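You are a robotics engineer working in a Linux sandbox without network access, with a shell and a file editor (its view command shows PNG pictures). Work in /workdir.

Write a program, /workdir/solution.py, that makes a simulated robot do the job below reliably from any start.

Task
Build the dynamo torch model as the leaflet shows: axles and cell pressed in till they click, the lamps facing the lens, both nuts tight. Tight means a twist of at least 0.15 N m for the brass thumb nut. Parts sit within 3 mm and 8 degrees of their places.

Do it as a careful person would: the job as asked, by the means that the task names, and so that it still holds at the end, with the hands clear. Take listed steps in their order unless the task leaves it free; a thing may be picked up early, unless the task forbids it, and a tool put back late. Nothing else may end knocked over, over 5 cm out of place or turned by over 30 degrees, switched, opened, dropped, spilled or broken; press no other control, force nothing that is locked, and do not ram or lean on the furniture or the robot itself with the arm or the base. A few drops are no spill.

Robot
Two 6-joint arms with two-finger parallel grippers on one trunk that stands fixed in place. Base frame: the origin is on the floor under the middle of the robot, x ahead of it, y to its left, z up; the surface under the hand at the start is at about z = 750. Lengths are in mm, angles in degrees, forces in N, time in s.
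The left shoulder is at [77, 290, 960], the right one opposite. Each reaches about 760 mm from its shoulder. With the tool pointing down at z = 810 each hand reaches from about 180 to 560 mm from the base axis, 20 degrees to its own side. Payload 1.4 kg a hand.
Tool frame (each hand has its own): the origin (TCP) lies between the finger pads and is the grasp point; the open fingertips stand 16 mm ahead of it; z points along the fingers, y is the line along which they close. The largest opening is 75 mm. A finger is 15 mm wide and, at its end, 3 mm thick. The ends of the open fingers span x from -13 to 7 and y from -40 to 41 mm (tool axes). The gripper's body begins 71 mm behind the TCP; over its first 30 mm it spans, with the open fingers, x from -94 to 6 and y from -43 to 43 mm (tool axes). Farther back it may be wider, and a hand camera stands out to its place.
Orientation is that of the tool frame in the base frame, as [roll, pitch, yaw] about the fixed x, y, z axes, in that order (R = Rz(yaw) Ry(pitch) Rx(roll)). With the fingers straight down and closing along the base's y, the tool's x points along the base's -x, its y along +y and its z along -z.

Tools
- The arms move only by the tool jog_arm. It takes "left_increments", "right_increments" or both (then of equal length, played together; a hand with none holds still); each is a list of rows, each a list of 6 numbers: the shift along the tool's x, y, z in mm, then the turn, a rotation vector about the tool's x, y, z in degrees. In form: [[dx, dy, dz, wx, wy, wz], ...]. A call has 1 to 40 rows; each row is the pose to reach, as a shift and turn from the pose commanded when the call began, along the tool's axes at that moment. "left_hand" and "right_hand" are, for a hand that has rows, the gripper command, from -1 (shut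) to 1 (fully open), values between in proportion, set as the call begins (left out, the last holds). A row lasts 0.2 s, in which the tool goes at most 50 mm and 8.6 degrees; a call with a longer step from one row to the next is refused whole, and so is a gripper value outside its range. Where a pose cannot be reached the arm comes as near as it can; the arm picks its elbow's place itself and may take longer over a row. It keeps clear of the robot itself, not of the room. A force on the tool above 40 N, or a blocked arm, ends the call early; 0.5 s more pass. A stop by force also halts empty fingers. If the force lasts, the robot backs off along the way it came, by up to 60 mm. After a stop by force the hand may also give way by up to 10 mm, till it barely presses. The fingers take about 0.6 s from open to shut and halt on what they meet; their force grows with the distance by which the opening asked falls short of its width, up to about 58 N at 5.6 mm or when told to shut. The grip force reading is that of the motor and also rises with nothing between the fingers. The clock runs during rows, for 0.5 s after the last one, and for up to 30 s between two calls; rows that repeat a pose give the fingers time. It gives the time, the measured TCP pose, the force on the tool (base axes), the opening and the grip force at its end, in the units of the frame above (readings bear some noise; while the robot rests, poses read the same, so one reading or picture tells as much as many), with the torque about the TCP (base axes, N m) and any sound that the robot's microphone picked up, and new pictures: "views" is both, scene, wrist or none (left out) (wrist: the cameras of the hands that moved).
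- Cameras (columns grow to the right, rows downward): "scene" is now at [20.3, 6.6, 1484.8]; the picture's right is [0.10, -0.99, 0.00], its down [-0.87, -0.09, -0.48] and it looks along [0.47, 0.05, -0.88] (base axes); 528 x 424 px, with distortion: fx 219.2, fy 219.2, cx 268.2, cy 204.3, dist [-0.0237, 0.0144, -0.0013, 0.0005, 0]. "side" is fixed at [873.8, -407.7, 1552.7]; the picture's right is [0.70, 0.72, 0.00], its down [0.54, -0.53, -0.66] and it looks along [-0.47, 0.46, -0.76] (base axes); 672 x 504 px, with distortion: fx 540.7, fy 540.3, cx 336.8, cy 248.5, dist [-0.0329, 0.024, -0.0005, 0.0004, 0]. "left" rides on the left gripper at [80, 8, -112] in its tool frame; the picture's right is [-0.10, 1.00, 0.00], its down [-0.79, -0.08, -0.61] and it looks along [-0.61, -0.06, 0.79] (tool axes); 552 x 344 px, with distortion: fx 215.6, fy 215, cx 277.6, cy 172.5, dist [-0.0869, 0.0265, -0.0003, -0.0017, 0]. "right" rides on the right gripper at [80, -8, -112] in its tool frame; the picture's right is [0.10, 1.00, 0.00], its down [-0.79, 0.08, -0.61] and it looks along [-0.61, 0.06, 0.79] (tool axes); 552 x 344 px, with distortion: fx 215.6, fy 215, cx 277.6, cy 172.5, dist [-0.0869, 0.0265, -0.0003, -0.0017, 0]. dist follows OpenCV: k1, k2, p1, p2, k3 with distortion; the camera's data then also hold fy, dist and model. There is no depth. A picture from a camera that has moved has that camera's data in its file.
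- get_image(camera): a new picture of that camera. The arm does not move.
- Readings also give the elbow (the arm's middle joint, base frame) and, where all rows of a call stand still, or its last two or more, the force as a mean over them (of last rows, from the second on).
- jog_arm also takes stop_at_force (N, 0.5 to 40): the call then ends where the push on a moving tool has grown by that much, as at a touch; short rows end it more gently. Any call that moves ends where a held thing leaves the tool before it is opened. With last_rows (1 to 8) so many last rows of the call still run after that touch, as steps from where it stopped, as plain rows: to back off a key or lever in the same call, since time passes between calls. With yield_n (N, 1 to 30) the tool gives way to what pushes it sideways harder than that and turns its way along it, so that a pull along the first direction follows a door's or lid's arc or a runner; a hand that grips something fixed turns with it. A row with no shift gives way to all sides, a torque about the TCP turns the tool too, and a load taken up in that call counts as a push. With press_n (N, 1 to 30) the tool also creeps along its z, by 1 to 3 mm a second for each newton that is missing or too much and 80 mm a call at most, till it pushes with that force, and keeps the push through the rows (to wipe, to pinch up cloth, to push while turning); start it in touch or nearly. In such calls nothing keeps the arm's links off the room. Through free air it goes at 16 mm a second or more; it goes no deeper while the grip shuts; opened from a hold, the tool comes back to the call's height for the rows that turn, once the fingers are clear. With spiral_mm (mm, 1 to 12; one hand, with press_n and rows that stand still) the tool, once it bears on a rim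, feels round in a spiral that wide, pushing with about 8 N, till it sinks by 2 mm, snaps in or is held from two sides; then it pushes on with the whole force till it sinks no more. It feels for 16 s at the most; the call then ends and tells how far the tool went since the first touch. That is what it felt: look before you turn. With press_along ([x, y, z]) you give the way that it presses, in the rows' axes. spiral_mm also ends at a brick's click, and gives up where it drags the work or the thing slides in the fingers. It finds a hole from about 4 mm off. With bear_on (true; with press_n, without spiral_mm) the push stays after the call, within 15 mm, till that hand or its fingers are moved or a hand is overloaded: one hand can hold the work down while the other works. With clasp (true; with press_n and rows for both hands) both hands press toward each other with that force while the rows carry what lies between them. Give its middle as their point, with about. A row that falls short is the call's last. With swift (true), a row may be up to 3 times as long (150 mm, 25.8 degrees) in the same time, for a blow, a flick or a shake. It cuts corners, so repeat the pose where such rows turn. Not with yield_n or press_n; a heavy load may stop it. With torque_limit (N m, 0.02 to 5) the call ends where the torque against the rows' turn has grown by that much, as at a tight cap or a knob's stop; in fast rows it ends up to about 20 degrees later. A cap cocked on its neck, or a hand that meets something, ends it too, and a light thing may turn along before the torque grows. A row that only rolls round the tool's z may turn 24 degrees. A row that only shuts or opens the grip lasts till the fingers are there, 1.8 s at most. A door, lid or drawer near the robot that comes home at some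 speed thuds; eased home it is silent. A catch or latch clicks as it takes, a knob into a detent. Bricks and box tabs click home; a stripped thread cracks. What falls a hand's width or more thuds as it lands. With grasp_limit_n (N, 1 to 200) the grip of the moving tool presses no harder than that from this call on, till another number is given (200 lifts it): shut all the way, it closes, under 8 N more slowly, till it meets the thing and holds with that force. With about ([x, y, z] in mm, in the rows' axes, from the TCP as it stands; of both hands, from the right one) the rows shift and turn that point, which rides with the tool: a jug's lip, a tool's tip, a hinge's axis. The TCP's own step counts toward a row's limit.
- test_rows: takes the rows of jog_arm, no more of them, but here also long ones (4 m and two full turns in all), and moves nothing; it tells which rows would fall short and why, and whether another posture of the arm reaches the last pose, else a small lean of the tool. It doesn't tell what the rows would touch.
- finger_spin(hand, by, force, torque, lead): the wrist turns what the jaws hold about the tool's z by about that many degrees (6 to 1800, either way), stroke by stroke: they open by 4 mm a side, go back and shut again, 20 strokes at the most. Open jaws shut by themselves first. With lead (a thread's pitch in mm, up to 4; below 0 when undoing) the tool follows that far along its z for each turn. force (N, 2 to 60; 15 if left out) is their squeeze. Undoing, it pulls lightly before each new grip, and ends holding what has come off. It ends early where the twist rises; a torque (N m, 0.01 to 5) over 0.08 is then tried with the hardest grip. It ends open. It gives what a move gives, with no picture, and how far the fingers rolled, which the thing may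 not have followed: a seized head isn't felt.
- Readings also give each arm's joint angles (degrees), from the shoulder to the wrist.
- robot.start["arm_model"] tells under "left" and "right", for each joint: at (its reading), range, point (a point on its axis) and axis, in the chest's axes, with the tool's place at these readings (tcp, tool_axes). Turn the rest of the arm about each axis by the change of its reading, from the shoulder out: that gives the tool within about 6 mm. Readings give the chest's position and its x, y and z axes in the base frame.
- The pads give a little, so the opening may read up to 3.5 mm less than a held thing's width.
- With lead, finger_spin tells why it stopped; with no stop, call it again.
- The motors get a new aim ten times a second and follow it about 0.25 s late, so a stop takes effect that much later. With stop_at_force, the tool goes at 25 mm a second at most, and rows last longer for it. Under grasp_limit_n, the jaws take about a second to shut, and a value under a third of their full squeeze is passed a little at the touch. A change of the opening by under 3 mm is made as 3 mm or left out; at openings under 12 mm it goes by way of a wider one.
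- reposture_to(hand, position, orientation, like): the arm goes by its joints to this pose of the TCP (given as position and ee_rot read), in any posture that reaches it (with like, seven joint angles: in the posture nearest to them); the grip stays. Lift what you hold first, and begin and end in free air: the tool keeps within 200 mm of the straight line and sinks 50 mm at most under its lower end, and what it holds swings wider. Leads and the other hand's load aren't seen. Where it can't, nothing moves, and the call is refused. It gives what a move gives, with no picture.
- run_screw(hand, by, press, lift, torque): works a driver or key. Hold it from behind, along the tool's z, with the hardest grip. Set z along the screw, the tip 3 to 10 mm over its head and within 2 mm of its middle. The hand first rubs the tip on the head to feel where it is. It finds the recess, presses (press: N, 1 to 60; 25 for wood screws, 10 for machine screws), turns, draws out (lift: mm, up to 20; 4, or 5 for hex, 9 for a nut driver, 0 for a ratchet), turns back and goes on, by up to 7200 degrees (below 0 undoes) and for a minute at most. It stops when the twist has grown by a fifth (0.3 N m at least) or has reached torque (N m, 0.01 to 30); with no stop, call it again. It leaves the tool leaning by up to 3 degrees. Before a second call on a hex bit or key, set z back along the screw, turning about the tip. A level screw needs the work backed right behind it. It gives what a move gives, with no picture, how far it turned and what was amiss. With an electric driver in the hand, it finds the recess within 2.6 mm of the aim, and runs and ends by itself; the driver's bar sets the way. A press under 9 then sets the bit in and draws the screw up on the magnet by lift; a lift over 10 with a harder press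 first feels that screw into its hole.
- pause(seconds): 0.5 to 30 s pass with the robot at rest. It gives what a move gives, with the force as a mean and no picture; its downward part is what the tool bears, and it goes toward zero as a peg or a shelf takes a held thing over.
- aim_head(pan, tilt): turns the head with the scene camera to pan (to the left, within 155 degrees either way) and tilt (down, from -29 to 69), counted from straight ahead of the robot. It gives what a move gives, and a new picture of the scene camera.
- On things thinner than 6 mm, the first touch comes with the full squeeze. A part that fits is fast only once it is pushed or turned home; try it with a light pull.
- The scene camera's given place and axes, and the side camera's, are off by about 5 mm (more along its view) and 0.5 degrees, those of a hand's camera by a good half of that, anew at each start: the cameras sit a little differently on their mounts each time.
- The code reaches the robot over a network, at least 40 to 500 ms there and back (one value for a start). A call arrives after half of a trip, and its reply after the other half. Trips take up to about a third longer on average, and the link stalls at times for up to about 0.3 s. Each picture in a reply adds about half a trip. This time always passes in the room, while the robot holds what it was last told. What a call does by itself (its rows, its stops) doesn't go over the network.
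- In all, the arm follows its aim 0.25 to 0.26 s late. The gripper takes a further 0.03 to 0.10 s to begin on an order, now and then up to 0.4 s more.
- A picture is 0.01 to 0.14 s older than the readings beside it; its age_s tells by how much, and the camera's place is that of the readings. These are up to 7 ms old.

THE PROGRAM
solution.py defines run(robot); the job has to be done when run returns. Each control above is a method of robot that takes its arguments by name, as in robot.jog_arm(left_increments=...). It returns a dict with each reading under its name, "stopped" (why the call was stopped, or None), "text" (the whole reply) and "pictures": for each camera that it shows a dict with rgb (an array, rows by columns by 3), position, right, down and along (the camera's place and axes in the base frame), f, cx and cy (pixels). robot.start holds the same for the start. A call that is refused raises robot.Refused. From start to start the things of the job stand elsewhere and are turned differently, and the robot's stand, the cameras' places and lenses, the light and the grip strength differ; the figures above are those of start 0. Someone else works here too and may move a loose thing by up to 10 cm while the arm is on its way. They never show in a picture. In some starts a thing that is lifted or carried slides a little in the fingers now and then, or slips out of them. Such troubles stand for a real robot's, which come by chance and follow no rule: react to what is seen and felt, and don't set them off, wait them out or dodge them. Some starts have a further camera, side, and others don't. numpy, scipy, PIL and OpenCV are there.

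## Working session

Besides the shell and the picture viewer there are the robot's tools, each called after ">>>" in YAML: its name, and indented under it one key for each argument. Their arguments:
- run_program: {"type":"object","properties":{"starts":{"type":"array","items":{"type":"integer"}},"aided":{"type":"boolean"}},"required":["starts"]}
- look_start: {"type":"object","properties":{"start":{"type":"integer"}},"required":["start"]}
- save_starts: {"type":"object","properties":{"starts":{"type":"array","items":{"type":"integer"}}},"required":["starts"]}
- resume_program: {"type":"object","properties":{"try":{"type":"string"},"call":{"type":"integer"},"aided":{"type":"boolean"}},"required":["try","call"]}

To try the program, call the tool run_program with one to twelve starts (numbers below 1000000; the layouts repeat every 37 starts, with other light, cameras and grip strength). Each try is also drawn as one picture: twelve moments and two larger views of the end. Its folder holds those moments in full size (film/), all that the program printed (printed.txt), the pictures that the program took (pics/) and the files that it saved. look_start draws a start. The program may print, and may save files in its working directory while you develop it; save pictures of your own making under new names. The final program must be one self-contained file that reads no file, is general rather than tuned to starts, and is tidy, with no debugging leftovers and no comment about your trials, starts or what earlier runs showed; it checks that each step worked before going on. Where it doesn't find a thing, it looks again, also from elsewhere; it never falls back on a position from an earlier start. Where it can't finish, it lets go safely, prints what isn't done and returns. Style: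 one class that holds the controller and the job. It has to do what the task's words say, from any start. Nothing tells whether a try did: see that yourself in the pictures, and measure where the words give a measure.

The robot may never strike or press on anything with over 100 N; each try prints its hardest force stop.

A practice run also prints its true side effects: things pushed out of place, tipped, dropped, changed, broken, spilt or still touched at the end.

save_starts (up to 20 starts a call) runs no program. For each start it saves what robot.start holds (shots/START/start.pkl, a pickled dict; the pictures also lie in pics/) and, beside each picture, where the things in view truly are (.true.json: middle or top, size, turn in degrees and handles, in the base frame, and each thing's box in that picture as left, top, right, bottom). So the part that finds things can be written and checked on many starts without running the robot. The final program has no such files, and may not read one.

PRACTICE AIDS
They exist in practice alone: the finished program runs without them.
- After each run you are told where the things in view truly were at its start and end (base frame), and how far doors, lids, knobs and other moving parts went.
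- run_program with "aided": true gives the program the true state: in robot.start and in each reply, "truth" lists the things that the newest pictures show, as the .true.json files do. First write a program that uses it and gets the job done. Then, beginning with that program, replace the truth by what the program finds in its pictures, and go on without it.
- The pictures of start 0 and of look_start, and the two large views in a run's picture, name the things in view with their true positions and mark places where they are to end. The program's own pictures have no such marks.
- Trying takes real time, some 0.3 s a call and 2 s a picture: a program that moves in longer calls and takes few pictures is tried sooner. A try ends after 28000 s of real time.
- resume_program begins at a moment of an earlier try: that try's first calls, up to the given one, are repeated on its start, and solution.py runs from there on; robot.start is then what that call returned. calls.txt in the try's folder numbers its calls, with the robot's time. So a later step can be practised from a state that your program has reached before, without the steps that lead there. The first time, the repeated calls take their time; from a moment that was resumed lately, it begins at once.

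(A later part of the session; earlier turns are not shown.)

```bash
cd /workdir && wc -l src/*.py && cat build.py && cat devjob.py && cat solution.py && cat ed.py
```

```text
   251 src/a_geometry.py
   151 src/b_arm.py
   115 src/c_fit.py
   206 src/d_models.py
    64 src/e_find.py
   101 src/f_space.py
   237 src/g_parts.py
   119 src/g_plan.py
   361 src/h_robot.py
   155 src/i_stock.py
   439 src/j_job.py
    77 src/k_main.py
     3 src/z_note.py
  2279 total
import glob,os
def build():
    text=''.join(open(f).read() for f in sorted(glob.glob('/workdir/src/*.py')))
    if not os.path.exists('/workdir/core.py') or open('/workdir/core.py').read()!=text:
        tmp='/workdir/core.%d.tmp'%os.getpid(); open(tmp,'w').write(text); os.replace(tmp,'/workdir/core.py')
    return text
exec(open('/workdir/devrun.py').read())
exec(open('/workdir/dev.py').read().split('from mont import mont')[1].split('def save')[0])
import builtins,resource
CAP=115
NAMES={'lever':'toothed lever','coil':'copper coil','white pinion':'short white pinion','flywheel':'model flywheel','sleeve':'spacer sleeve','switch':'red switch block','reflector':'model reflector','lens':'model lens','cover':'clear cover','axle':'steel axle'}
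def print(*a,**k):
    if 'file' in k: builtins.print(*a,**k)
    elif not str(a[0]).startswith('Setback'): builtins.print(*a)
class Counting:
    def __init__(s,robot,n=0): s.r=robot; s.n=n; s.start=robot.start; s.Refused=robot.Refused; s.truth={}; s.until=time.time()+60*CAP
    def __getattr__(s,k):
        def call(**a):
            if time.time()>s.until: raise KeyboardInterrupt('wall cap')
            try: out=getattr(s.r,k)(**a)
            except s.Refused as e: LOG('   #%d REFUSED'%s.n,k,str(e)[:200]); raise
            s.n+=1
            with open('calls.pkl','ab') as f: pickle.dump((s.n,k,a,{x:y for x,y in out.items() if x not in('pictures','arm_model')}),f)
            for t in out.get('truth',[]): s.truth[t['name']]=(s.n,t)
            if out.get('stopped') or 'heard' in out['text'] or 'reach' in out['text']:
                LOG('   #%d %s t%.0f'%(s.n,k,out['t']),{x:y for x,y in a.items() if 'incr' not in x and x!='press_along'},'|',' / '.join(l for l in out['text'].split('\n') if not l.startswith(('left_','right_','chest','head','t:')) and 'joints allow' not in l)[:260])
            return out
        return call
class B(TorchBuilder):
    last_landing=None
    def shot(s,name,view,items,p,r=70):
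        rr=max(8,int(r*215/length(view.pose[:3,3]-p)))
        try: im=draw(view,items,120/rr,around_pt(view,p,rr))
        except Exception: return
        cv2.putText(im,'%d %s'%(s.robot.n,name),(2,12),0,.45,(0,0,255)); os.makedirs('dbg',exist_ok=True); cv2.imwrite('dbg/%04d_%s.jpg'%(s.robot.n,name.replace(' ','_')),im)
    def save(s,**x): os.makedirs('st',exist_ok=True); dump(s,'st/s%04d.pkl'%s.robot.n,**x)
    def take_stock(s,views):
        s.save(views=[slim(Record(**{**vars(v),'solids':[]})) for v in views]); os.rename('st/s%04d.pkl'%s.robot.n,'st/v%04d.pkl'%s.robot.n)
        super().take_stock(views); LOG('#%d STOCK missing'%s.robot.n,[p.kind.name for p in s.missing()])
    def fit_part(s,step):
        s.save(); LOG(time.strftime('%H:%M'),'#%d t%.0f cpu%.0f STEP %d %s try %d'%(s.robot.n,s.reply['t'],time.process_time(),[x is step for x in s.steps].index(True),step.kind.name,s.setbacks))
        super().fit_part(step)
    def insert(s,way,step): s.save(); super().insert(way,step)
    def plan(s,step): s.t0=time.process_time(); return super().plan(step)
    def true_of(s,kind,p):
        T=[t for t in s.reply.get('truth',[]) if NAMES.get(kind.name,kind.name) in t['name']]
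        return [(t['centre'],t.get('tilt',0)) for t in T if length(np.array(t['centre'])-p)<60]
    def note(s,what,**f):
        f=Record(**f); n='#%d'%s.robot.n
        if what=='found': (not f.fits or f.fits[0].merit<SURE) and LOG('found',f.kind.name,[round(float(x.merit),2) for x in f.fits],f.fits and desc(f.kind,f.fits[0]))
        elif what=='holder': f.fit.merit<.7 and LOG('holder',f.kind.name,'%.2f'%f.fit.merit)
        elif what=='inspected':
            LOG('  ',n,'inspected',f.kind.name,desc(f.kind,f.fit))
            for k,v in enumerate(f.views[:3]): s.shot('insp%d '%k+f.kind.name,v,[(f.kind.shape,f.fit.pose,f.around)],carry(f.fit.pose,f.kind.middle),f.kind.radius+12)
        elif what=='plan':
            w=f.way; g=grips_of(w.part.kind); G=g.poses[w.index]
            LOG(n,'PLAN',w.part.kind.name,w.hand,'SEAT' if w.seats else 'RELAY%d (direct %.1f)'%(len(f.rests),f.direct),'merit %.1f w%.0f'%(w.merit,g.widths[w.index]),'pitch %.0f -> %.0f'%(angle_between((w.start@G)[:3,2],-Z),angle_between((w.end@G)[:3,2],-Z)),'tcp',G[:3,3].round(),'from',w.start[:3,3].round(),'to',w.end[:3,3].round(),'cpu %.1f'%(time.process_time()-s.t0))
        elif what=='engaged': LOG('    ENGAGED',f.count)
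        elif what=='lean':
            top=carry(f.fit.pose,54*Z); T=[t for t in s.reply.get('truth',[]) if 'axle' in t['name'] and length(np.array(t['centre'][:2])-top[:2])<25]
            LOG('  ',n,'lean %.2f'%f.fit.share,(top-carry(s.case@f.axle.step.seat,54*Z))[:2],'tilt %.1f'%angle_between(f.fit.pose[:3,2],Z),[t.get('tilt',0) for t in T])
            for k,v in enumerate(f.views): s.shot('lean%d'%k,v,[(AXLE.shape,f.fit.pose,f.around)],top-15*Z,25)
        elif what=='slid' or what=='clicked': LOG('   ',what,f.offset.round(1),s.reply[f.hand+'_wrist_force'],'load %.1f'%s.load(f.hand))
        elif what=='straight': LOG('    straight',f.miss.round(1))
        elif what=='landed': s.last_landing=(s.reply[f.hand+'_wrist_force'][2],round(float(s.load(f.hand)),1),s.robot.n)
        elif what=='peck': LOG('    peck aim',f.aim[[0,1,5]].round(1),'at',f.offset[[0,1,2,5]].round(1),s.last_landing)
        elif what=='sight' or what=='verify':
            m=carry(f.fit.pose,f.part.kind.middle)
            LOG('  ',n,what,'m%.2f'%f.fit.merit,gap(f.fit.pose,f.part.pose).round(1),s.true_of(f.part.kind,m)); s.shot(what+' '+f.part.kind.name,f.view,[(f.part.kind.shape,f.fit.pose,f.around)],m,f.part.kind.radius+15)
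        elif what=='closed': LOG('  ',n,'closed',s.opening(f.way.hand),s.reply[f.way.hand+'_grasp_force'])
        elif what=='grip': LOG('  ',n,'grip %.2f n%.0f'%(f.fit.share,f.fit.count),gap(inverse(f.pinch)@f.fit.pose,np.eye(4)).round(1),'slid %.2f'%f.slid.share,gap(inverse(f.pinch)@f.slid.pose,np.eye(4)).round(1) if f.slid.share>f.fit.share+.08 else ''); s.shot('grip',f.view,[(f.shape,f.fit.pose,s.solids())],f.fit.pose[:3,3],55)
        elif what=='case':
            if f.fit.share<.6 or length(f.change)>2:
                LOG('  ',n,'case %.2f'%f.fit.share,f.change.round(1)); s.shot('case',f.view,[(f.shape,f.fit.pose,[])],carry(f.fit.pose,FLOOR*Z),170)
        elif what=='pressed': LOG('  ',n,'pressed',f.miss.round(1),s.last_landing)
        elif what=='twists': LOG('  ',n,'twists',np.round(f.twists[2:],2))
        elif what=='setback': LOG(n,'SETBACK',f.trouble)
        elif what=='settle': f.count>=6 and LOG('    settle',f.count,f.miss.round(1))
def guarded(b,action):
    try: action()
    except (Exception,KeyboardInterrupt): LOG(traceback.format_exc()); builtins.print(traceback.format_exc()[-200:])
    LOG('END #%d t%.0f cpu%.0f rss%.0f'%(b.robot.n,b.reply['t'],time.process_time(),resource.getrusage(0).ru_maxrss/1000))
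def whole(robot):
    b=B(Counting(robot)); guarded(b,b.build)
def resume(robot,path):
    return load(B,'/workdir/runs/'+path,Counting(robot,int(path[-8:-4])))
def go_on(b,last=99):
    def rest():
        for k,step in enumerate(b.steps):
            if k<=last and not step.done and not b.persist(b.fit_part,step): break
        b.save(); b.persist(b.clear_hands); builtins.print('undone',[k for k,s in enumerate(b.steps) if not s.done])
    guarded(b,rest)

NEEDS={3:[1],4:[0],5:[2],6:[3],7:[4],8:[6],16:[14,15],17:[16],18:[16]}
def tolerant(b,tries=6,skip=()):
    def attempt(action,*a):
        for b.setbacks in range(tries):
            try:
                if b.setbacks: b.draw_back()
                action(*a); return True
            except (Setback,b.robot.Refused) as e: LOG('#%d SETBACK'%b.robot.n,e)
            except Exception: LOG('#%d SETBACK BUG'%b.robot.n,traceback.format_exc()); return False
    def job():
        if b.case is not None or attempt(b.prepare):
            for k,step in enumerate(b.steps):
                if k in skip or step.done or not all(b.steps[j].done for j in NEEDS.get(k,())): continue
                if not attempt(b.fit_part,step):
                    LOG('#%d GAVE UP'%b.robot.n,k,step.kind.name); b.save(); attempt(b.draw_back); attempt(b.clear_hands)
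        attempt(b.clear_hands); b.save()
    guarded(b,job); builtins.print('undone',[k for k,s in enumerate(b.steps) if not s.done])
START=int(os.getcwd().split('start')[-1]) if '_start' in os.getcwd() else None
def warm(robot,run='044',cls=None):
    """the state after the stock of an earlier run of this start, at time 0"""
    f=sorted(glob.glob('/workdir/runs/%s_start%d/st/s*.pkl'%(run,START)))[0]
    b=load(cls or B,f,Counting(robot)); b.setbacks=0
    for hand,arm in b.arms.items(): arm.strain=np.zeros(6); arm.command=b.read(hand)
    for hand,arm in b.arms.items(): b.follow(hand,np.linspace(b.angles(hand),backward(arm.chain,b.park_pose(hand)),40))
    return b

def calls(run):
    out=[]
    with open('/workdir/runs/%s/calls.pkl'%run,'rb') as f:
        try:
            while True: out.append(pickle.load(f))
        except EOFError: return out
import os; os.environ['OPENBLAS_NUM_THREADS']='1'
exec(open('/workdir/devjob.py').read())
CAP=42
def probe(b):
    rng=np.random.default_rng(5); out=[]
    for hand in HANDS:
        arm=b.arms[hand]; N=60000
        axes=spin(Z,rng.uniform(-180,180,N))@spin(Y,-rng.uniform(-30,70,N))@spin(X,rng.uniform(-15,15,N))@DOWN
        P=frames(np.c_[rng.uniform(170,400,N),rng.uniform(-200,460,N)*arm.side,rng.uniform(775,960,N)],axes)
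        q=backward(arm.chain,P); P=P[np.minimum(q-arm.chain.limits[:,0],arm.chain.limits[:,1]-q).min(1)>4]
        maps=height_map(placed([STAND],np.eye(4))+placed(COLUMNS,np.eye(4)))
        g=hand_points(40); P=P[clearance(maps,arm.chain,P,g,TIGHT)>0]
        P=P[clearance(maps,arm.chain,P,g,(50,50,55,80))<0][:130]
        for p in P:
            s=inverse(b.read(hand))@p
            try: t=b.robot.r.test_rows(**{hand+'_increments':[np.r_[s[:3,3],turn_of(s)].round(2).tolist()]})['text']
            except b.robot.Refused as e: t='REFUSED '+str(e)
            out.append((hand,p,t))
    pickle.dump(out,open('probe.pkl','wb'))
def run(robot):
    b=warm(robot)
    if START==23: guarded(b,lambda:probe(b))
    tolerant(b,skip=range(0,10) if START in (8,29,36,22) else range(11,19))
def sub(f,a,b):
    f='/workdir/src/'+f; s=open(f).read(); assert s.count(a)==1,(f,a,s.count(a)); open(f,'w').write(s.replace(a,b))
def between(f,a,b,new):
    f='/workdir/src/'+f; s=open(f).read(); i=s.index(a); j=s.index(b,i) if b else len(s); open(f,'w').write(s[:i]+new+s[j:])
```

```bash
cd /workdir && cat src/j_job.py src/k_main.py
```

```text
    # ------------------------------------------------------------ planning moves

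    def rate(self, kind, pose, lift, care=1.0):
        """For each hand and each grip on a part in a pose: its merit, and the variant of the pose that it takes."""
        variants, daring = variants_of(kind, pose), min(self.setbacks, 4)
        merits = np.array([rate_grips(arm, self.maps, kind, variants, lift, care, 0.6 * daring) for arm in self.arms.values()])
        for size in ((2, len(variants), 1), (2, 1, merits.shape[2])):
            merits += self.dice.normal(size=size) * daring / 8
        return Record(pose=pose, merits=merits.max(1), variants=variants, choices=merits.argmax(1))

    def held(self, part):
        """The rating of a part that is in a hand: only that grip will do."""
        start = self.rate(part.kind, part.pose, 50)
        start.merits[:] = -np.inf
        start.merits[HANDS.index(part.hand), part.way.index] = 2
        return start

    def resting_place(self, kind):
        """A random pose in which a part could be set down on a free patch of the board, if there is room for it."""
        axes = turn(Z * self.dice.uniform(0, 360)) @ self.dice.choice(kind.rests)
        offsets = (kind.points - kind.middle) @ axes.T
        spots = make_grid((7, 0), (150, 360), 10).reshape(-1, 3) - offsets[:, 2].min() * Z
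        spots = carry(self.board, spots[(np.abs(spots[:, :2] - (7, 0)) + 0.6 * kind.radius < (160, 368)).all(1)])
        handy = np.min([np.abs(length((spots - arm.chain.points[0])[:, :2]) - 330) for arm in self.arms.values()], 0) < 130
        free = (height_at(self.maps, spots[:, None] + offsets, 8 if kind.radius > 40 else 16) < BOARD_TOP + 1).all(1)
        return frame(self.dice.choice(spots[handy & free]) - axes @ kind.middle, axes) if (handy & free).any() else None

    def stations(self, part, start, seat, direct):
        """The resting places on the least risky way from a start to the seat; none where the direct move is best."""
        kind, poses, rests, best = part.kind, part.stations, [], []
        for batch in range(12):
            if risk(direct) < 2.7 or np.isinf(start.merits).all():
                break
            poses = poses + [self.resting_place(kind) for _ in range(20)]
            rests, poses = rests + [self.rate(kind, pose, 40) for pose in poses if pose is not None], []
            total, best = safest_way(kind, start, rests, seat, direct)
            if total < 4.5 + 1.5 * batch:
                break
        return best

    def plan(self, step):
        """The next move that brings a part to a step's seat, or to where it can be taken in a better way."""
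        kind, options = step.kind, []
        parts = [part for part in self.parts if part.kind is kind and part.step is None]
        for part in [part for part in parts if part.hand] or parts:
            self.map_room(part)
            start = self.held(part) if part.hand else self.rate(kind, part.pose, 50)
            seat = self.rate(kind, self.case @ step.seat, step.travel + 15, 2.2)
            if np.isinf(start.merits).all() and self.setbacks > 1 and kind.round and kind.radius < 20:
                start = self.rate(kind, frame(carry(part.pose, kind.middle) - kind.middle), 50)
                part.level = part.certain = False
            doubt = 3 * (not part.level or np.abs(part.pose[2, :3]).max() < 0.95) + 3 * part.failures + 9 * (not part.certain)
            options.append((link(kind, start, seat).merit - doubt, part, start, seat))
        for direct, part, start, seat in sorted(options, key=lambda option: -option[0]):
            self.map_room(part)
            rests = self.stations(part, start, seat, direct)
            way = link(kind, start, (rests + [seat])[0])
            way.part, way.seats, part.stations = part, not rests, [rest.pose for rest in rests[1:]]
            self.note("plan", way=way, direct=direct, rests=rests)
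            if way.merit > -np.inf:
                return way
        for part in parts:
            part.checked = bool(part.hand)
        raise Setback(f"no way to move the {kind.name}")

    # ------------------------------------------------------------ taking and leaving parts

    def sight(self, part, view):
        """How far a part has to be moved to fit one picture."""
        kind, around = part.kind, self.around(part)
        offsets = make_grid((0, 0), (6, 6), 1).reshape(-1, 3)
        scores = scan([view], kind.shape, part.pose, offsets, around, 1.5) - 0.015 * length(offsets)
        pose = shifted(part.pose, offsets[scores.argmax()])
        fit = refine([view], kind, pose, around, (3, 3, 0.01, 0.01, 0.01, 0.3 if kind.radius < 50 else 2), (3, 2, 2, 2))
        self.note("sight", part=part, fit=fit, view=view, around=around)
        inspected, part.inspected = part.inspected, False
        close = length(gap(fit.pose, part.pose)[:2]) < 3.5
        if (fit.merit < 0.15 and self.setbacks % 3 != 2) if inspected else (fit.merit < 0.4 or not close):
            raise Setback(f"the {kind.name} is no longer where it was")
        return fit.pose @ inverse(part.pose) if close and fit.merit > 0.3 else np.eye(4)

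    def pick(self, way):
        """Takes a part and lifts it; by the robot's stand, which overhangs the table, the hand moves at a slant."""
        hand, part, grips = way.hand, way.part, grips_of(way.part.kind)
        part.width, part.checked, grip = grips.widths[way.index], False, grips.poses[way.index]
        self.map_room()
        self.make_way(hand)
        self.set_jaws(hand, part.width + JAW_ROOM)
        tips, points = carry(way.start @ grip, hand_points(part.width)[0]), carry(part.pose, part.kind.points)
        height = points[:, 2].max() - tips[:, 2].min() + 18
        up = Z + 0.7 * X * (height_at(self.maps, np.vstack([tips, points]), 6).max() > STAND.high[2] - 8)
        self.travel(hand, shifted(way.start @ grip, height * up))
        part.pose = self.sight(part, self.look(hand)) @ way.start
        tool = part.pose @ grip
        self.glide(hand, shifted(tool, (height - 12) * up))
        self.settle(hand, shifted(tool, (height - 12) * up), 1.2, 5)
        self.glide(hand, tool, stop_at_force=25)
        self.settle(hand, tool)
        slip = gap(inverse(self.tool(hand)) @ part.pose, inverse(grip)) * (1, 0, 1, 0, 1, 0)
        self.set_jaws(hand, 0)
        self.note("closed", way=way)
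        if not -4 < self.opening(hand) - part.width < 2:
            self.set_jaws(hand, part.width + JAW_ROOM)
            self.rise(hand, 25, up)
            raise Setback(f"the {part.kind.name} was not caught")
        self.arms[hand].part, part.hand, part.way, part.grip = part, hand, way, nudge(inverse(grip), slip)
        part.checked, part.failures = True, 0
        self.map_room()
        self.rise(hand, 25, up)

    def check_grip(self, hand, view):
        """Measures how the part sits in the fingers, in which it may have slid."""
        part, tool = self.arms[hand].part, self.tool(hand)
        pinch, axes = tool @ frame((0, 0, 10)), np.kron(np.eye(2), tool[:3, :3])
        shape, view.solids = rebased(part.kind.shape, inverse(pinch) @ tool @ part.grip), []

        def fit_within(play, spans, drop=0):
            spread = axes @ np.diag(np.square(play)) @ axes.T
            spread[5, 5] += 2 * (part.kind is LAMP_BOARD or part.kind is LENS)
            return fit_shape([view], shape, shifted(pinch, -drop * Z), spread, self.solids(), spans, pinch)

        fit = fit_within((1.5, 0.5, 0.3, 0.3, 0.5 if part.level else 4, 0.5), (5, 3, 2, 2))
        slid = max((fit_within((3, 0.5, 3, 0.3, 5, 0.5), (8, 5, 3, 2, 2), drop) for drop in (0, 6)), key=lambda f: f.share)
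        self.note("grip", fit=fit, slid=slid, view=view, shape=shape, pinch=pinch)
        if slid.share > fit.share + 0.2:
            fit = slid
        part.grip = inverse(tool) @ fit.pose @ inverse(pinch) @ tool @ part.grip
        view.solids = placed(part.kind.shape, tool @ part.grip)

    def release(self, hand, pose):
        """Lets go of the held part, which rests in a pose, and draws the hand up."""
        arm, part = self.arms[hand], self.arms[hand].part
        self.ease(hand)
        part.pose, part.hand, part.failures, arm.part = pose, None, 0, None
        self.set_jaws(hand, part.width + JAW_ROOM - 2)
        self.map_room()
        self.rise(hand, 45)

    def set_down(self, way):
        """Stands the held part on the board."""
        hand, part = way.hand, way.part
        self.travel(hand, shifted(way.end @ inverse(part.grip), 20 * Z))
        self.check_grip(hand, self.look(hand))
        if self.sink(hand, way.end, 12)[2] > 10:
            raise Setback(f"the {part.kind.name} could not be set down")
        part.checked = False
        self.release(hand, way.end)

    # ------------------------------------------------------------ feeling a part into its seat

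    def offset(self, hand, seat):
        """How far the held part is from a seat."""
        return gap(self.tool(hand) @ self.arms[hand].part.grip, seat)

    def levers(self, hand):
        """The torque on each joint for a newton that pushes the held part up."""
        arm = self.arms[hand]
        tool, points, axes = forward(arm.chain, self.angles(hand))
        return np.cross(axes, (tool @ arm.part.grip)[:3, 3] - points)[:, 2] / 1000

    def load(self, hand):
        """The force with which the strained arm presses the held part down."""
        arm, levers = self.arms[hand], self.levers(hand)
        return levers @ (arm.idle - arm.lead) / (levers @ (levers / STIFFNESS))

    def steer(self, hand, step, push=0.0):
        """Nudges the held part, and presses it down harder by a force."""
        tool, grip = self.tool(hand), self.arms[hand].part.grip
        change = self.change_for(hand, gap(nudge(tool @ grip, step) @ inverse(grip), tool))
        self.turn_motors(hand, change - push * self.levers(hand) / STIFFNESS, rows=2)

    def sink(self, hand, goal, depth=3, force=3.0):
        """Lowers the held part to a depth under a pose, or till it lands with a force; returns how far off it is."""
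        after, stuck = self.offset(hand, goal), False
        while after[2] > -depth and not (stuck and self.load(hand) > force + (after[2] > 2.5)):
            before, free = after, self.load(hand) < 1.5
            way = np.clip(before[2] - 7, 2, 6 if free else 2.5)
            if stuck and (before[2] < 2.5 or not free):
                self.steer(hand, 0 * UP_WAY, 0.6 * force)
            else:
                self.steer(hand, -way * UP_WAY - 0.7 * free * before * SIDE_WAYS)
            after = self.offset(hand, goal)
            stuck = before[2] - after[2] < 0.7
            if before[2] - after[2] > 0.6 * way and after[2] > 1:
                self.arms[hand].idle = self.arms[hand].lead
        self.note("landed", hand=hand)
        return after

    def slide(self, hand, seat, rocks):
        """Pushes the held part down its guide till it stops; returns how far off its seat it is.

        The hand gives way to a firm guide, and keeps one that rocks upright.
        """
        arm, after, stuck = self.arms[hand], self.offset(hand, seat), False
        while after[2] > -7 and not (stuck and self.load(hand) > 3 + 2 * (after[2] > 2)):
            before, angles, load = after, self.angles(hand), self.load(hand)
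            unloaded = angles + arm.lead - arm.idle + load * self.levers(hand) / STIFFNESS
            lag = gap(*forward(arm.chain, np.array([unloaded, angles]))[0])
            aside = 0.7 * (load < 2) * before[:2] if rocks else 0.4 * lag[:2]
            way = np.clip(before[2] / 2, 2.5, (4 if rocks else 6) if load < 2 else 2.5) * (not stuck)
            self.steer(hand, -way * UP_WAY - np.r_[aside, 0, 0.4 * before[3:]], 2 * stuck)
            after = self.offset(hand, seat)
            stuck = before[2] - after[2] < 0.7
        self.note("slid", offset=after, hand=hand)
        return after

    def wiggle(self, hand, twist):
        """Lifts the held part off an edge and lets it down again slowly, swinging it from side to side."""
        self.ease(hand, 6)
        tool, grip = self.tool(hand), self.arms[hand].part.grip
        swings = [swing * np.r_[way, 0, 0, 0, twist] for way in arc(4.5, 0, 400, 9) for swing in (1, 1, -1, -1)]
        steps = np.array(swings + [np.zeros(6)]) - np.outer(np.linspace(0, 8, 37), UP_WAY)
        self.send(hand, self.motors_for(hand, [nudge(tool @ grip, step) @ inverse(grip) for step in steps]))

    def correct_grip(self, hand, height):
        """The held part has landed higher than it should: the camera took it for nearer than it is."""
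        arm, tool = self.arms[hand], self.tool(hand)
        sight = unit((tool @ arm.part.grip)[:3, 3] - (tool @ arm.mount)[:3, 3])
        shift = -height * (sight * sight[2] + 0.1 * Z) / (sight[2] ** 2 + 0.1)
        arm.part.grip = inverse(tool) @ shifted(tool @ arm.part.grip, shift)

    def misses(self, hand, step):
        """A cloud of the errors that the held part's place may have; they are greatest along the camera's sight."""
        arm, tool = self.arms[hand], self.tool(hand)
        sight = unit((tool @ arm.part.grip)[:3, 3] - (tool @ arm.mount)[:3, 3]) * (1, 1, 0)
        guesses = GUESSES * (1, 1, 0, 0, 0, step.span > 0) * (0.9 + arm.part.failures / 3)
        guesses[:, :3] += np.outer(guesses[:, :3] @ sight, sight)
        return guesses

    def feel_in(self, hand, seat, lean, step, chance, tries):
        """Feels the held part into its seat: where it lands on the rim, it is lifted and tried at the likeliest place.

        chance tells how likely each error of its place still is. Returns whether the part is home.
        """
        rim, scale = shifted(seat, lean + step.travel * Z), np.array([1, 1, 0, 0, 0, np.radians(step.span)])
        guesses, landings = self.misses(hand, step), 0
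        catches = np.exp(-length(guesses[:, None] - guesses) ** 4)
        for count in range(tries):
            aim = guesses[np.argmax(catches @ chance)] / np.maximum(scale, 1e-6)
            miss = self.sink(hand, nudge(rim, aim), force=2.2 if step.rocks else 3.5) + aim
            self.note("peck", offset=miss, aim=aim)
            if miss[2] < (0.6 * count - 1 if step.click else -2.5):
                self.note("engaged", offset=miss, count=count)
                if self.push_home(hand, seat, step):
                    return True
            if miss[2] < 9 and (miss[2] > 0 if step.click else self.offset(hand, rim)[2] > -6):
                landings += 1
                self.correct_grip(hand, miss[2] / landings)
            chance *= 1 - (0.6 if step.rocks else 0.8) * np.exp(-length(guesses - miss * scale) ** 4)
            self.ease(hand, max(11 - self.offset(hand, rim)[2], 5))
            if miss[2] > 9:
                break
        return False

    def click_in(self, hand, seat):
        """Pushes the held part down, ever harder, till it clicks."""
        seat = shifted(seat, self.offset(hand, seat)[:3] * (1, 1, 0))
        for _ in range(12):
            offset = self.offset(hand, seat)
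            if self.clicked or offset[2] < -7 or max(self.load(hand), self.reply[hand + "_wrist_force"][2]) > 29:
                break
            self.steer(hand, -0.3 * offset * SIDE_WAYS, 3.5)
        self.note("clicked", offset=self.offset(hand, seat), hand=hand)
        return self.clicked

    def push_home(self, hand, seat, step):
        """Brings an engaged part to the end of its travel, past ledges and stop pins; tells whether it may be let go.

        A wheel that binds far down on its axle slides on by its own weight once the fingers open.
        """
        if step.click:
            return self.click_in(hand, seat)
        height, spins = self.slide(hand, seat, step.rocks)[2], step.rocks and step.kind.round
        for count in range(2 if spins else 5):
            if 3 < height < step.travel - 5:
                if step.rocks:
                    self.straighten(hand, seat)
                if not spins and (count or not step.rocks):
                    self.wiggle(hand, 4 * step.rocks)
                height = self.slide(hand, seat, step.rocks)[2]
        return -6.5 < height <= (step.travel - 9 if spins else 3)

    def straighten(self, hand, seat):
        """Brings an axle that rocks in its socket upright, by itself or by the held part on it."""
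        self.ease(hand)
        for _ in range(4):
            offset = self.offset(hand, seat) * SIDE_WAYS
            if length(offset) > 1.2:
                self.steer(hand, -0.8 * offset)

    def look_with_case(self, views, view):
        """Adds a picture to earlier ones, which move along as it corrects the case's pose."""
        before = self.case
        self.check_case(view)
        for earlier in views:
            move_view(earlier, self.case @ inverse(before))
        views.append(view)

    def check_lean(self, hand, axle):
        """Measures how an axle leans, as it can rock in its socket; returns the shift of its top."""
        views = []
        for _ in range(2):
            view = self.look_at(hand, carry(axle.pose, 54 * Z), 185, views, around=self.around(axle))
            if view is not None:
                self.look_with_case(views, view)
        upright, around = self.case @ axle.step.seat, self.around(axle)
        offsets = make_grid((0, 0), (10, 10), 1).reshape(-1, 3)
        scores = scan(views, AXLE_END, upright, offsets, around, 1.3)
        moves = length(offsets - carry(axle.pose, 54 * Z) + carry(upright, 54 * Z))
        guesses = [nudge(upright, np.r_[0, 0, 0, np.degrees(np.cross(Z, offsets[np.argmax(scores - doubt * moves)]) / 54)])
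                   for doubt in (0.005, 0.04)]
        fit = max((fit_shape(views, AXLE.shape, guess, (0.3, 0.3, 0.01, 2, 2, 0.01), around, (2, 2, 2))
                   for guess in guesses + [axle.pose]),
                  key=lambda f: f.share - 0.02 * length(carry(f.pose, 54 * Z) - carry(axle.pose, 54 * Z)))
        self.note("lean", fit=fit, views=views, around=around, axle=axle)
        axle.pose = fit.pose
        return (carry(axle.pose, 54 * Z) - carry(upright, 54 * Z)) * (1, 1, 0)

    def insert(self, way, step):
        """Brings the held part over its seat, feels it in and lets go of it."""
        hand, part, place, chance = way.hand, way.part, inverse(self.case) @ way.end, np.ones(len(GUESSES))
        axles = [other.part for other in self.steps[:3] if step.rocks and length(gap(other.seat, step.seat)[:2]) < 1]
        for tries in (2, 2, 2, 2) if step.rocks else (4, 4):
            lean = sum(self.check_lean(hand, axle) for axle in axles) + 0 * Z
            self.travel(hand, shifted(self.case @ place @ inverse(part.grip), (step.travel + 12) * Z))
            view = self.look(hand)
            self.check_grip(hand, view)
            self.check_case(view)
            seat, self.clicked = self.case @ place, False
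            if self.feel_in(hand, seat, lean, step, chance, tries):
                break
        else:
            part.failures += 1
            raise Setback(f"the {part.kind.name} did not go in")
        self.note("pressed", miss=self.offset(hand, seat))
        if step.rocks or step.kind is AXLE:
            self.straighten(hand, shifted(seat, 0.7 * (not step.rocks) * self.offset(hand, seat)[:3]))
            self.note("straight", miss=self.offset(hand, seat))
        for axle in axles:
            axle.pose = self.case @ axle.step.seat
        part.step, step.part = step, part
        self.release(hand, self.case @ step.seat)

    def check_seated(self, step):
        """Looks whether a part that was let go sits in its place; one that is seen elsewhere is loose again."""
        part, kind, views = step.part, step.kind, []
        hand, spread = part.way.hand, (0.5, 0.5, 6, 1, 1, 2) if kind is not AXLE else (0.5, 0.5, 4, 3, 3, 2)
        for count in (0, 3):
            for view in self.close_ups(hand, kind, part.pose, self.around(part), count) or [self.look(hand)]:
                self.look_with_case(views, view)
            fit = refine(views, kind, part.pose, self.around(part), spread)
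            self.note("verify", part=part, fit=fit, view=views[-1], around=self.around(part))
            if fit.merit > 0.55 and abs(gap(fit.pose, part.pose)[2]) < 2.5:
                return
        seat, part.step, step.part = part.pose, None, None
        if fit.merit > 0.55 and gap(fit.pose, seat)[2] > 3:
            part.pose = fit.pose
            raise Setback(f"the {kind.name} is not down in its seat")
        self.lose(part)
        self.locate(views)
        if part.pose is not None and length((carry(part.pose, kind.middle) - carry(seat, kind.middle))[:2]) > 5:
            raise Setback(f"the {kind.name} has left its seat")
        part.pose, part.step, part.checked, step.part = seat, step, True, part
        self.map_room()

    # ------------------------------------------------------------ tightening the nuts

    def plan_strokes(self, axis):
        """The hand and its poses, from the start of a stroke to its end, for turning a nut as far as can be at a time."""
        plans = []
        for hand, arm in self.arms.items():
            for pitch in (0, 8, -8, 16, -16, 24, -24, 32):
                grip = frame(11 * Z, turn(Y * pitch) @ DOWN) @ frame((0, 0, 3 - FINGERTIP))
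                poses = axis @ frames(np.zeros(3), spin(Z, np.arange(0, -720, -5.0))) @ grip
                free = np.minimum(*(joint_room(arm.chain, arm.errors, shifted(poses[:72], z * Z)) for z in (0, 30))) > 4
                free &= clearance(self.maps, arm.chain, poses[:72], hand_points(40), TIGHT) > 0
                first, count = longest_run(free)
                plans.append((min(count, 26) + count / 20 - abs(pitch) / 2 - 99 * (count < 8), hand, poses[first:first + count]))
        merit, hand, poses = max(plans, key=lambda plan: plan[0])
        if merit < -50:
            raise Setback("the nut is out of reach")
        return hand, poses

    def swing(self, hand, poses, **options):
        arm = self.arms[hand]
        self.follow(hand, motor_angles(arm.chain, arm.errors, poses), **options)

    def twist(self, hand, axis):
        """The torque with which the hand turns clockwise about an upright axis."""
        lever = (self.tool(hand)[:3, 3] - axis[:3, 3]) / 1000
        return self.reply[hand + "_ft_torque"][2] + np.cross(lever, self.reply[hand + "_wrist_force"])[2]

    def wind_up(self, hand, axis):
        """Turns a nut that has come down on the cover on in small steps; returns the greatest twist that it held."""
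        twists = [0.0, 0.0]
        while len(twists) < 22 and min(twists[-2:]) < AIMED_TWIST:
            tool = self.tool(hand)
            self.turn_motors(hand, self.change_for(hand, gap(nudge(tool, -2 * ROUND_WAY, axis[:3, 3]), tool)), rows=3)
            twists.append(self.twist(hand, axis))
        self.note("twists", twists=twists)
        self.ease(hand)
        return np.minimum(twists[1:], twists[:-1]).max()

    def tighten(self, step):
        """Screws a nut down, stroke by stroke, till it holds the twist."""
        part, place = step.part, shifted(step.seat, -THREAD * Z)
        self.map_room(part)
        hand, poses = self.plan_strokes(self.case @ place)
        poses = inverse(self.case) @ poses
        self.map_room()
        self.make_way(hand)
        self.set_jaws(hand, 38)
        self.travel(hand, shifted(self.case @ poses[0], 30 * Z))
        self.check_case(self.look(hand))
        axis, poses, turned, down, twist = self.case @ place, self.case @ poses, 0, False, 0.0
        self.glide(hand, poses[0], stop_at_force=25)
        while twist < TIGHT_TWIST and turned < 4500:
            self.settle(hand, poses[0], 1.2, 1.5, 4)
            self.set_jaws(hand, 0)
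            if not 20 < self.opening(hand) < 27:
                self.set_jaws(hand, 38)
                raise Setback("the nut was not caught")
            if down:
                twist, down, turned = self.wind_up(hand, axis), False, turned + 300
            else:
                self.swing(hand, shifted(poses, -2 * Z), torque_limit=0.25)
                down, turned = bool(self.reply["stopped"]), turned + 5 * len(poses)
            self.set_jaws(hand, 38)
            if twist < TIGHT_TWIST:
                self.swing(hand, poses[length(turn_of(inverse(self.tool(hand)) @ poses)).argmin()::-1])
        part.pose = axis
        self.rise(hand, 45)
        view = self.look(hand)
        self.check_case(view)
        fit = refine([view], NUT, part.pose, self.around(part), (0.2, 0.2, 4, 0.1, 0.1, 1))
        self.note("verify", part=part, fit=fit, view=view, around=self.around(part))
        if twist < TIGHT_TWIST or fit.merit > 0.55 and gap(fit.pose, part.pose)[2] > 2.5:
            raise Setback("the nut is not tight")

    # ------------------------------------------------------------ the job

    def prepare(self):
        self.take_stock(self.get_bearings())

    def fit_part(self, step):
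        """Does one step of the leaflet, from whatever state an earlier try has left."""
        if self.case_lost:
            self.find_case_again()
        for _ in range(4):
            if step.part is None:
                if not any(arm.part for arm in self.arms.values()):
                    self.update_stock(step.kind)
                way = self.plan(step)
                if way.part.hand is None:
                    self.pick(way)
                if way.seats:
                    self.insert(way, step)
                else:
                    self.set_down(way)
        if step.part is None:
            raise Setback(f"the {step.kind.name} did not get to its seat")
        self.check_seated(step)
        if step.kind is NUT:
            self.tighten(step)
        step.done = True

    def draw_back(self):
        """Takes the hands clear of whatever they touch."""
        for hand, arm in self.arms.items():
            if self.tool(hand)[2, 3] < 900:
                self.ease(hand)
                if arm.part is None:
                    self.set_jaws(hand, max(self.opening(hand) + 4, 16))
                self.rise(hand, 30)
        if self.case is not None:
            self.map_room()

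    def persist(self, action, *arguments):
        """Tries an action again and again, in ever more varied ways; tells whether it worked."""
        for self.setbacks in range(14):
            try:
                if self.setbacks:
                    self.draw_back()
                action(*arguments)
                return True
            except (Setback, self.robot.Refused) as trouble:
                print(f"Setback: {trouble}")
                self.note("setback", trouble=trouble)
        return False

    def clear_hands(self):
        """Sets down what is still held and parks both arms."""
        for hand, arm in self.arms.items():
            if arm.part is not None:
                self.set_down(self.way_out(arm.part))
        for hand in HANDS if self.case is not None else ():
            self.travel(hand, self.park_pose(hand))

    def way_out(self, part):
        """The best move that sets a held part down anywhere."""
        poses, start = [self.resting_place(part.kind) for _ in range(40)], self.held(part)
        ways = [link(part.kind, start, self.rate(part.kind, pose, 40)) for pose in poses if pose is not None]
        way = max(ways, key=lambda way: way.merit, default=None)
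        if way is None or way.merit == -np.inf:
            raise Setback(f"no room to set the {part.kind.name} down")
        way.part = part
        return way

    def build(self):
        if self.persist(self.prepare):
            for step in self.steps:
                if not self.persist(self.fit_part, step):
                    break
        self.persist(self.clear_hands)
        undone = [step.kind.name for step in self.steps if not step.done]
        print("Not done: " + ", ".join(undone) if undone else "The torch is built.")
```

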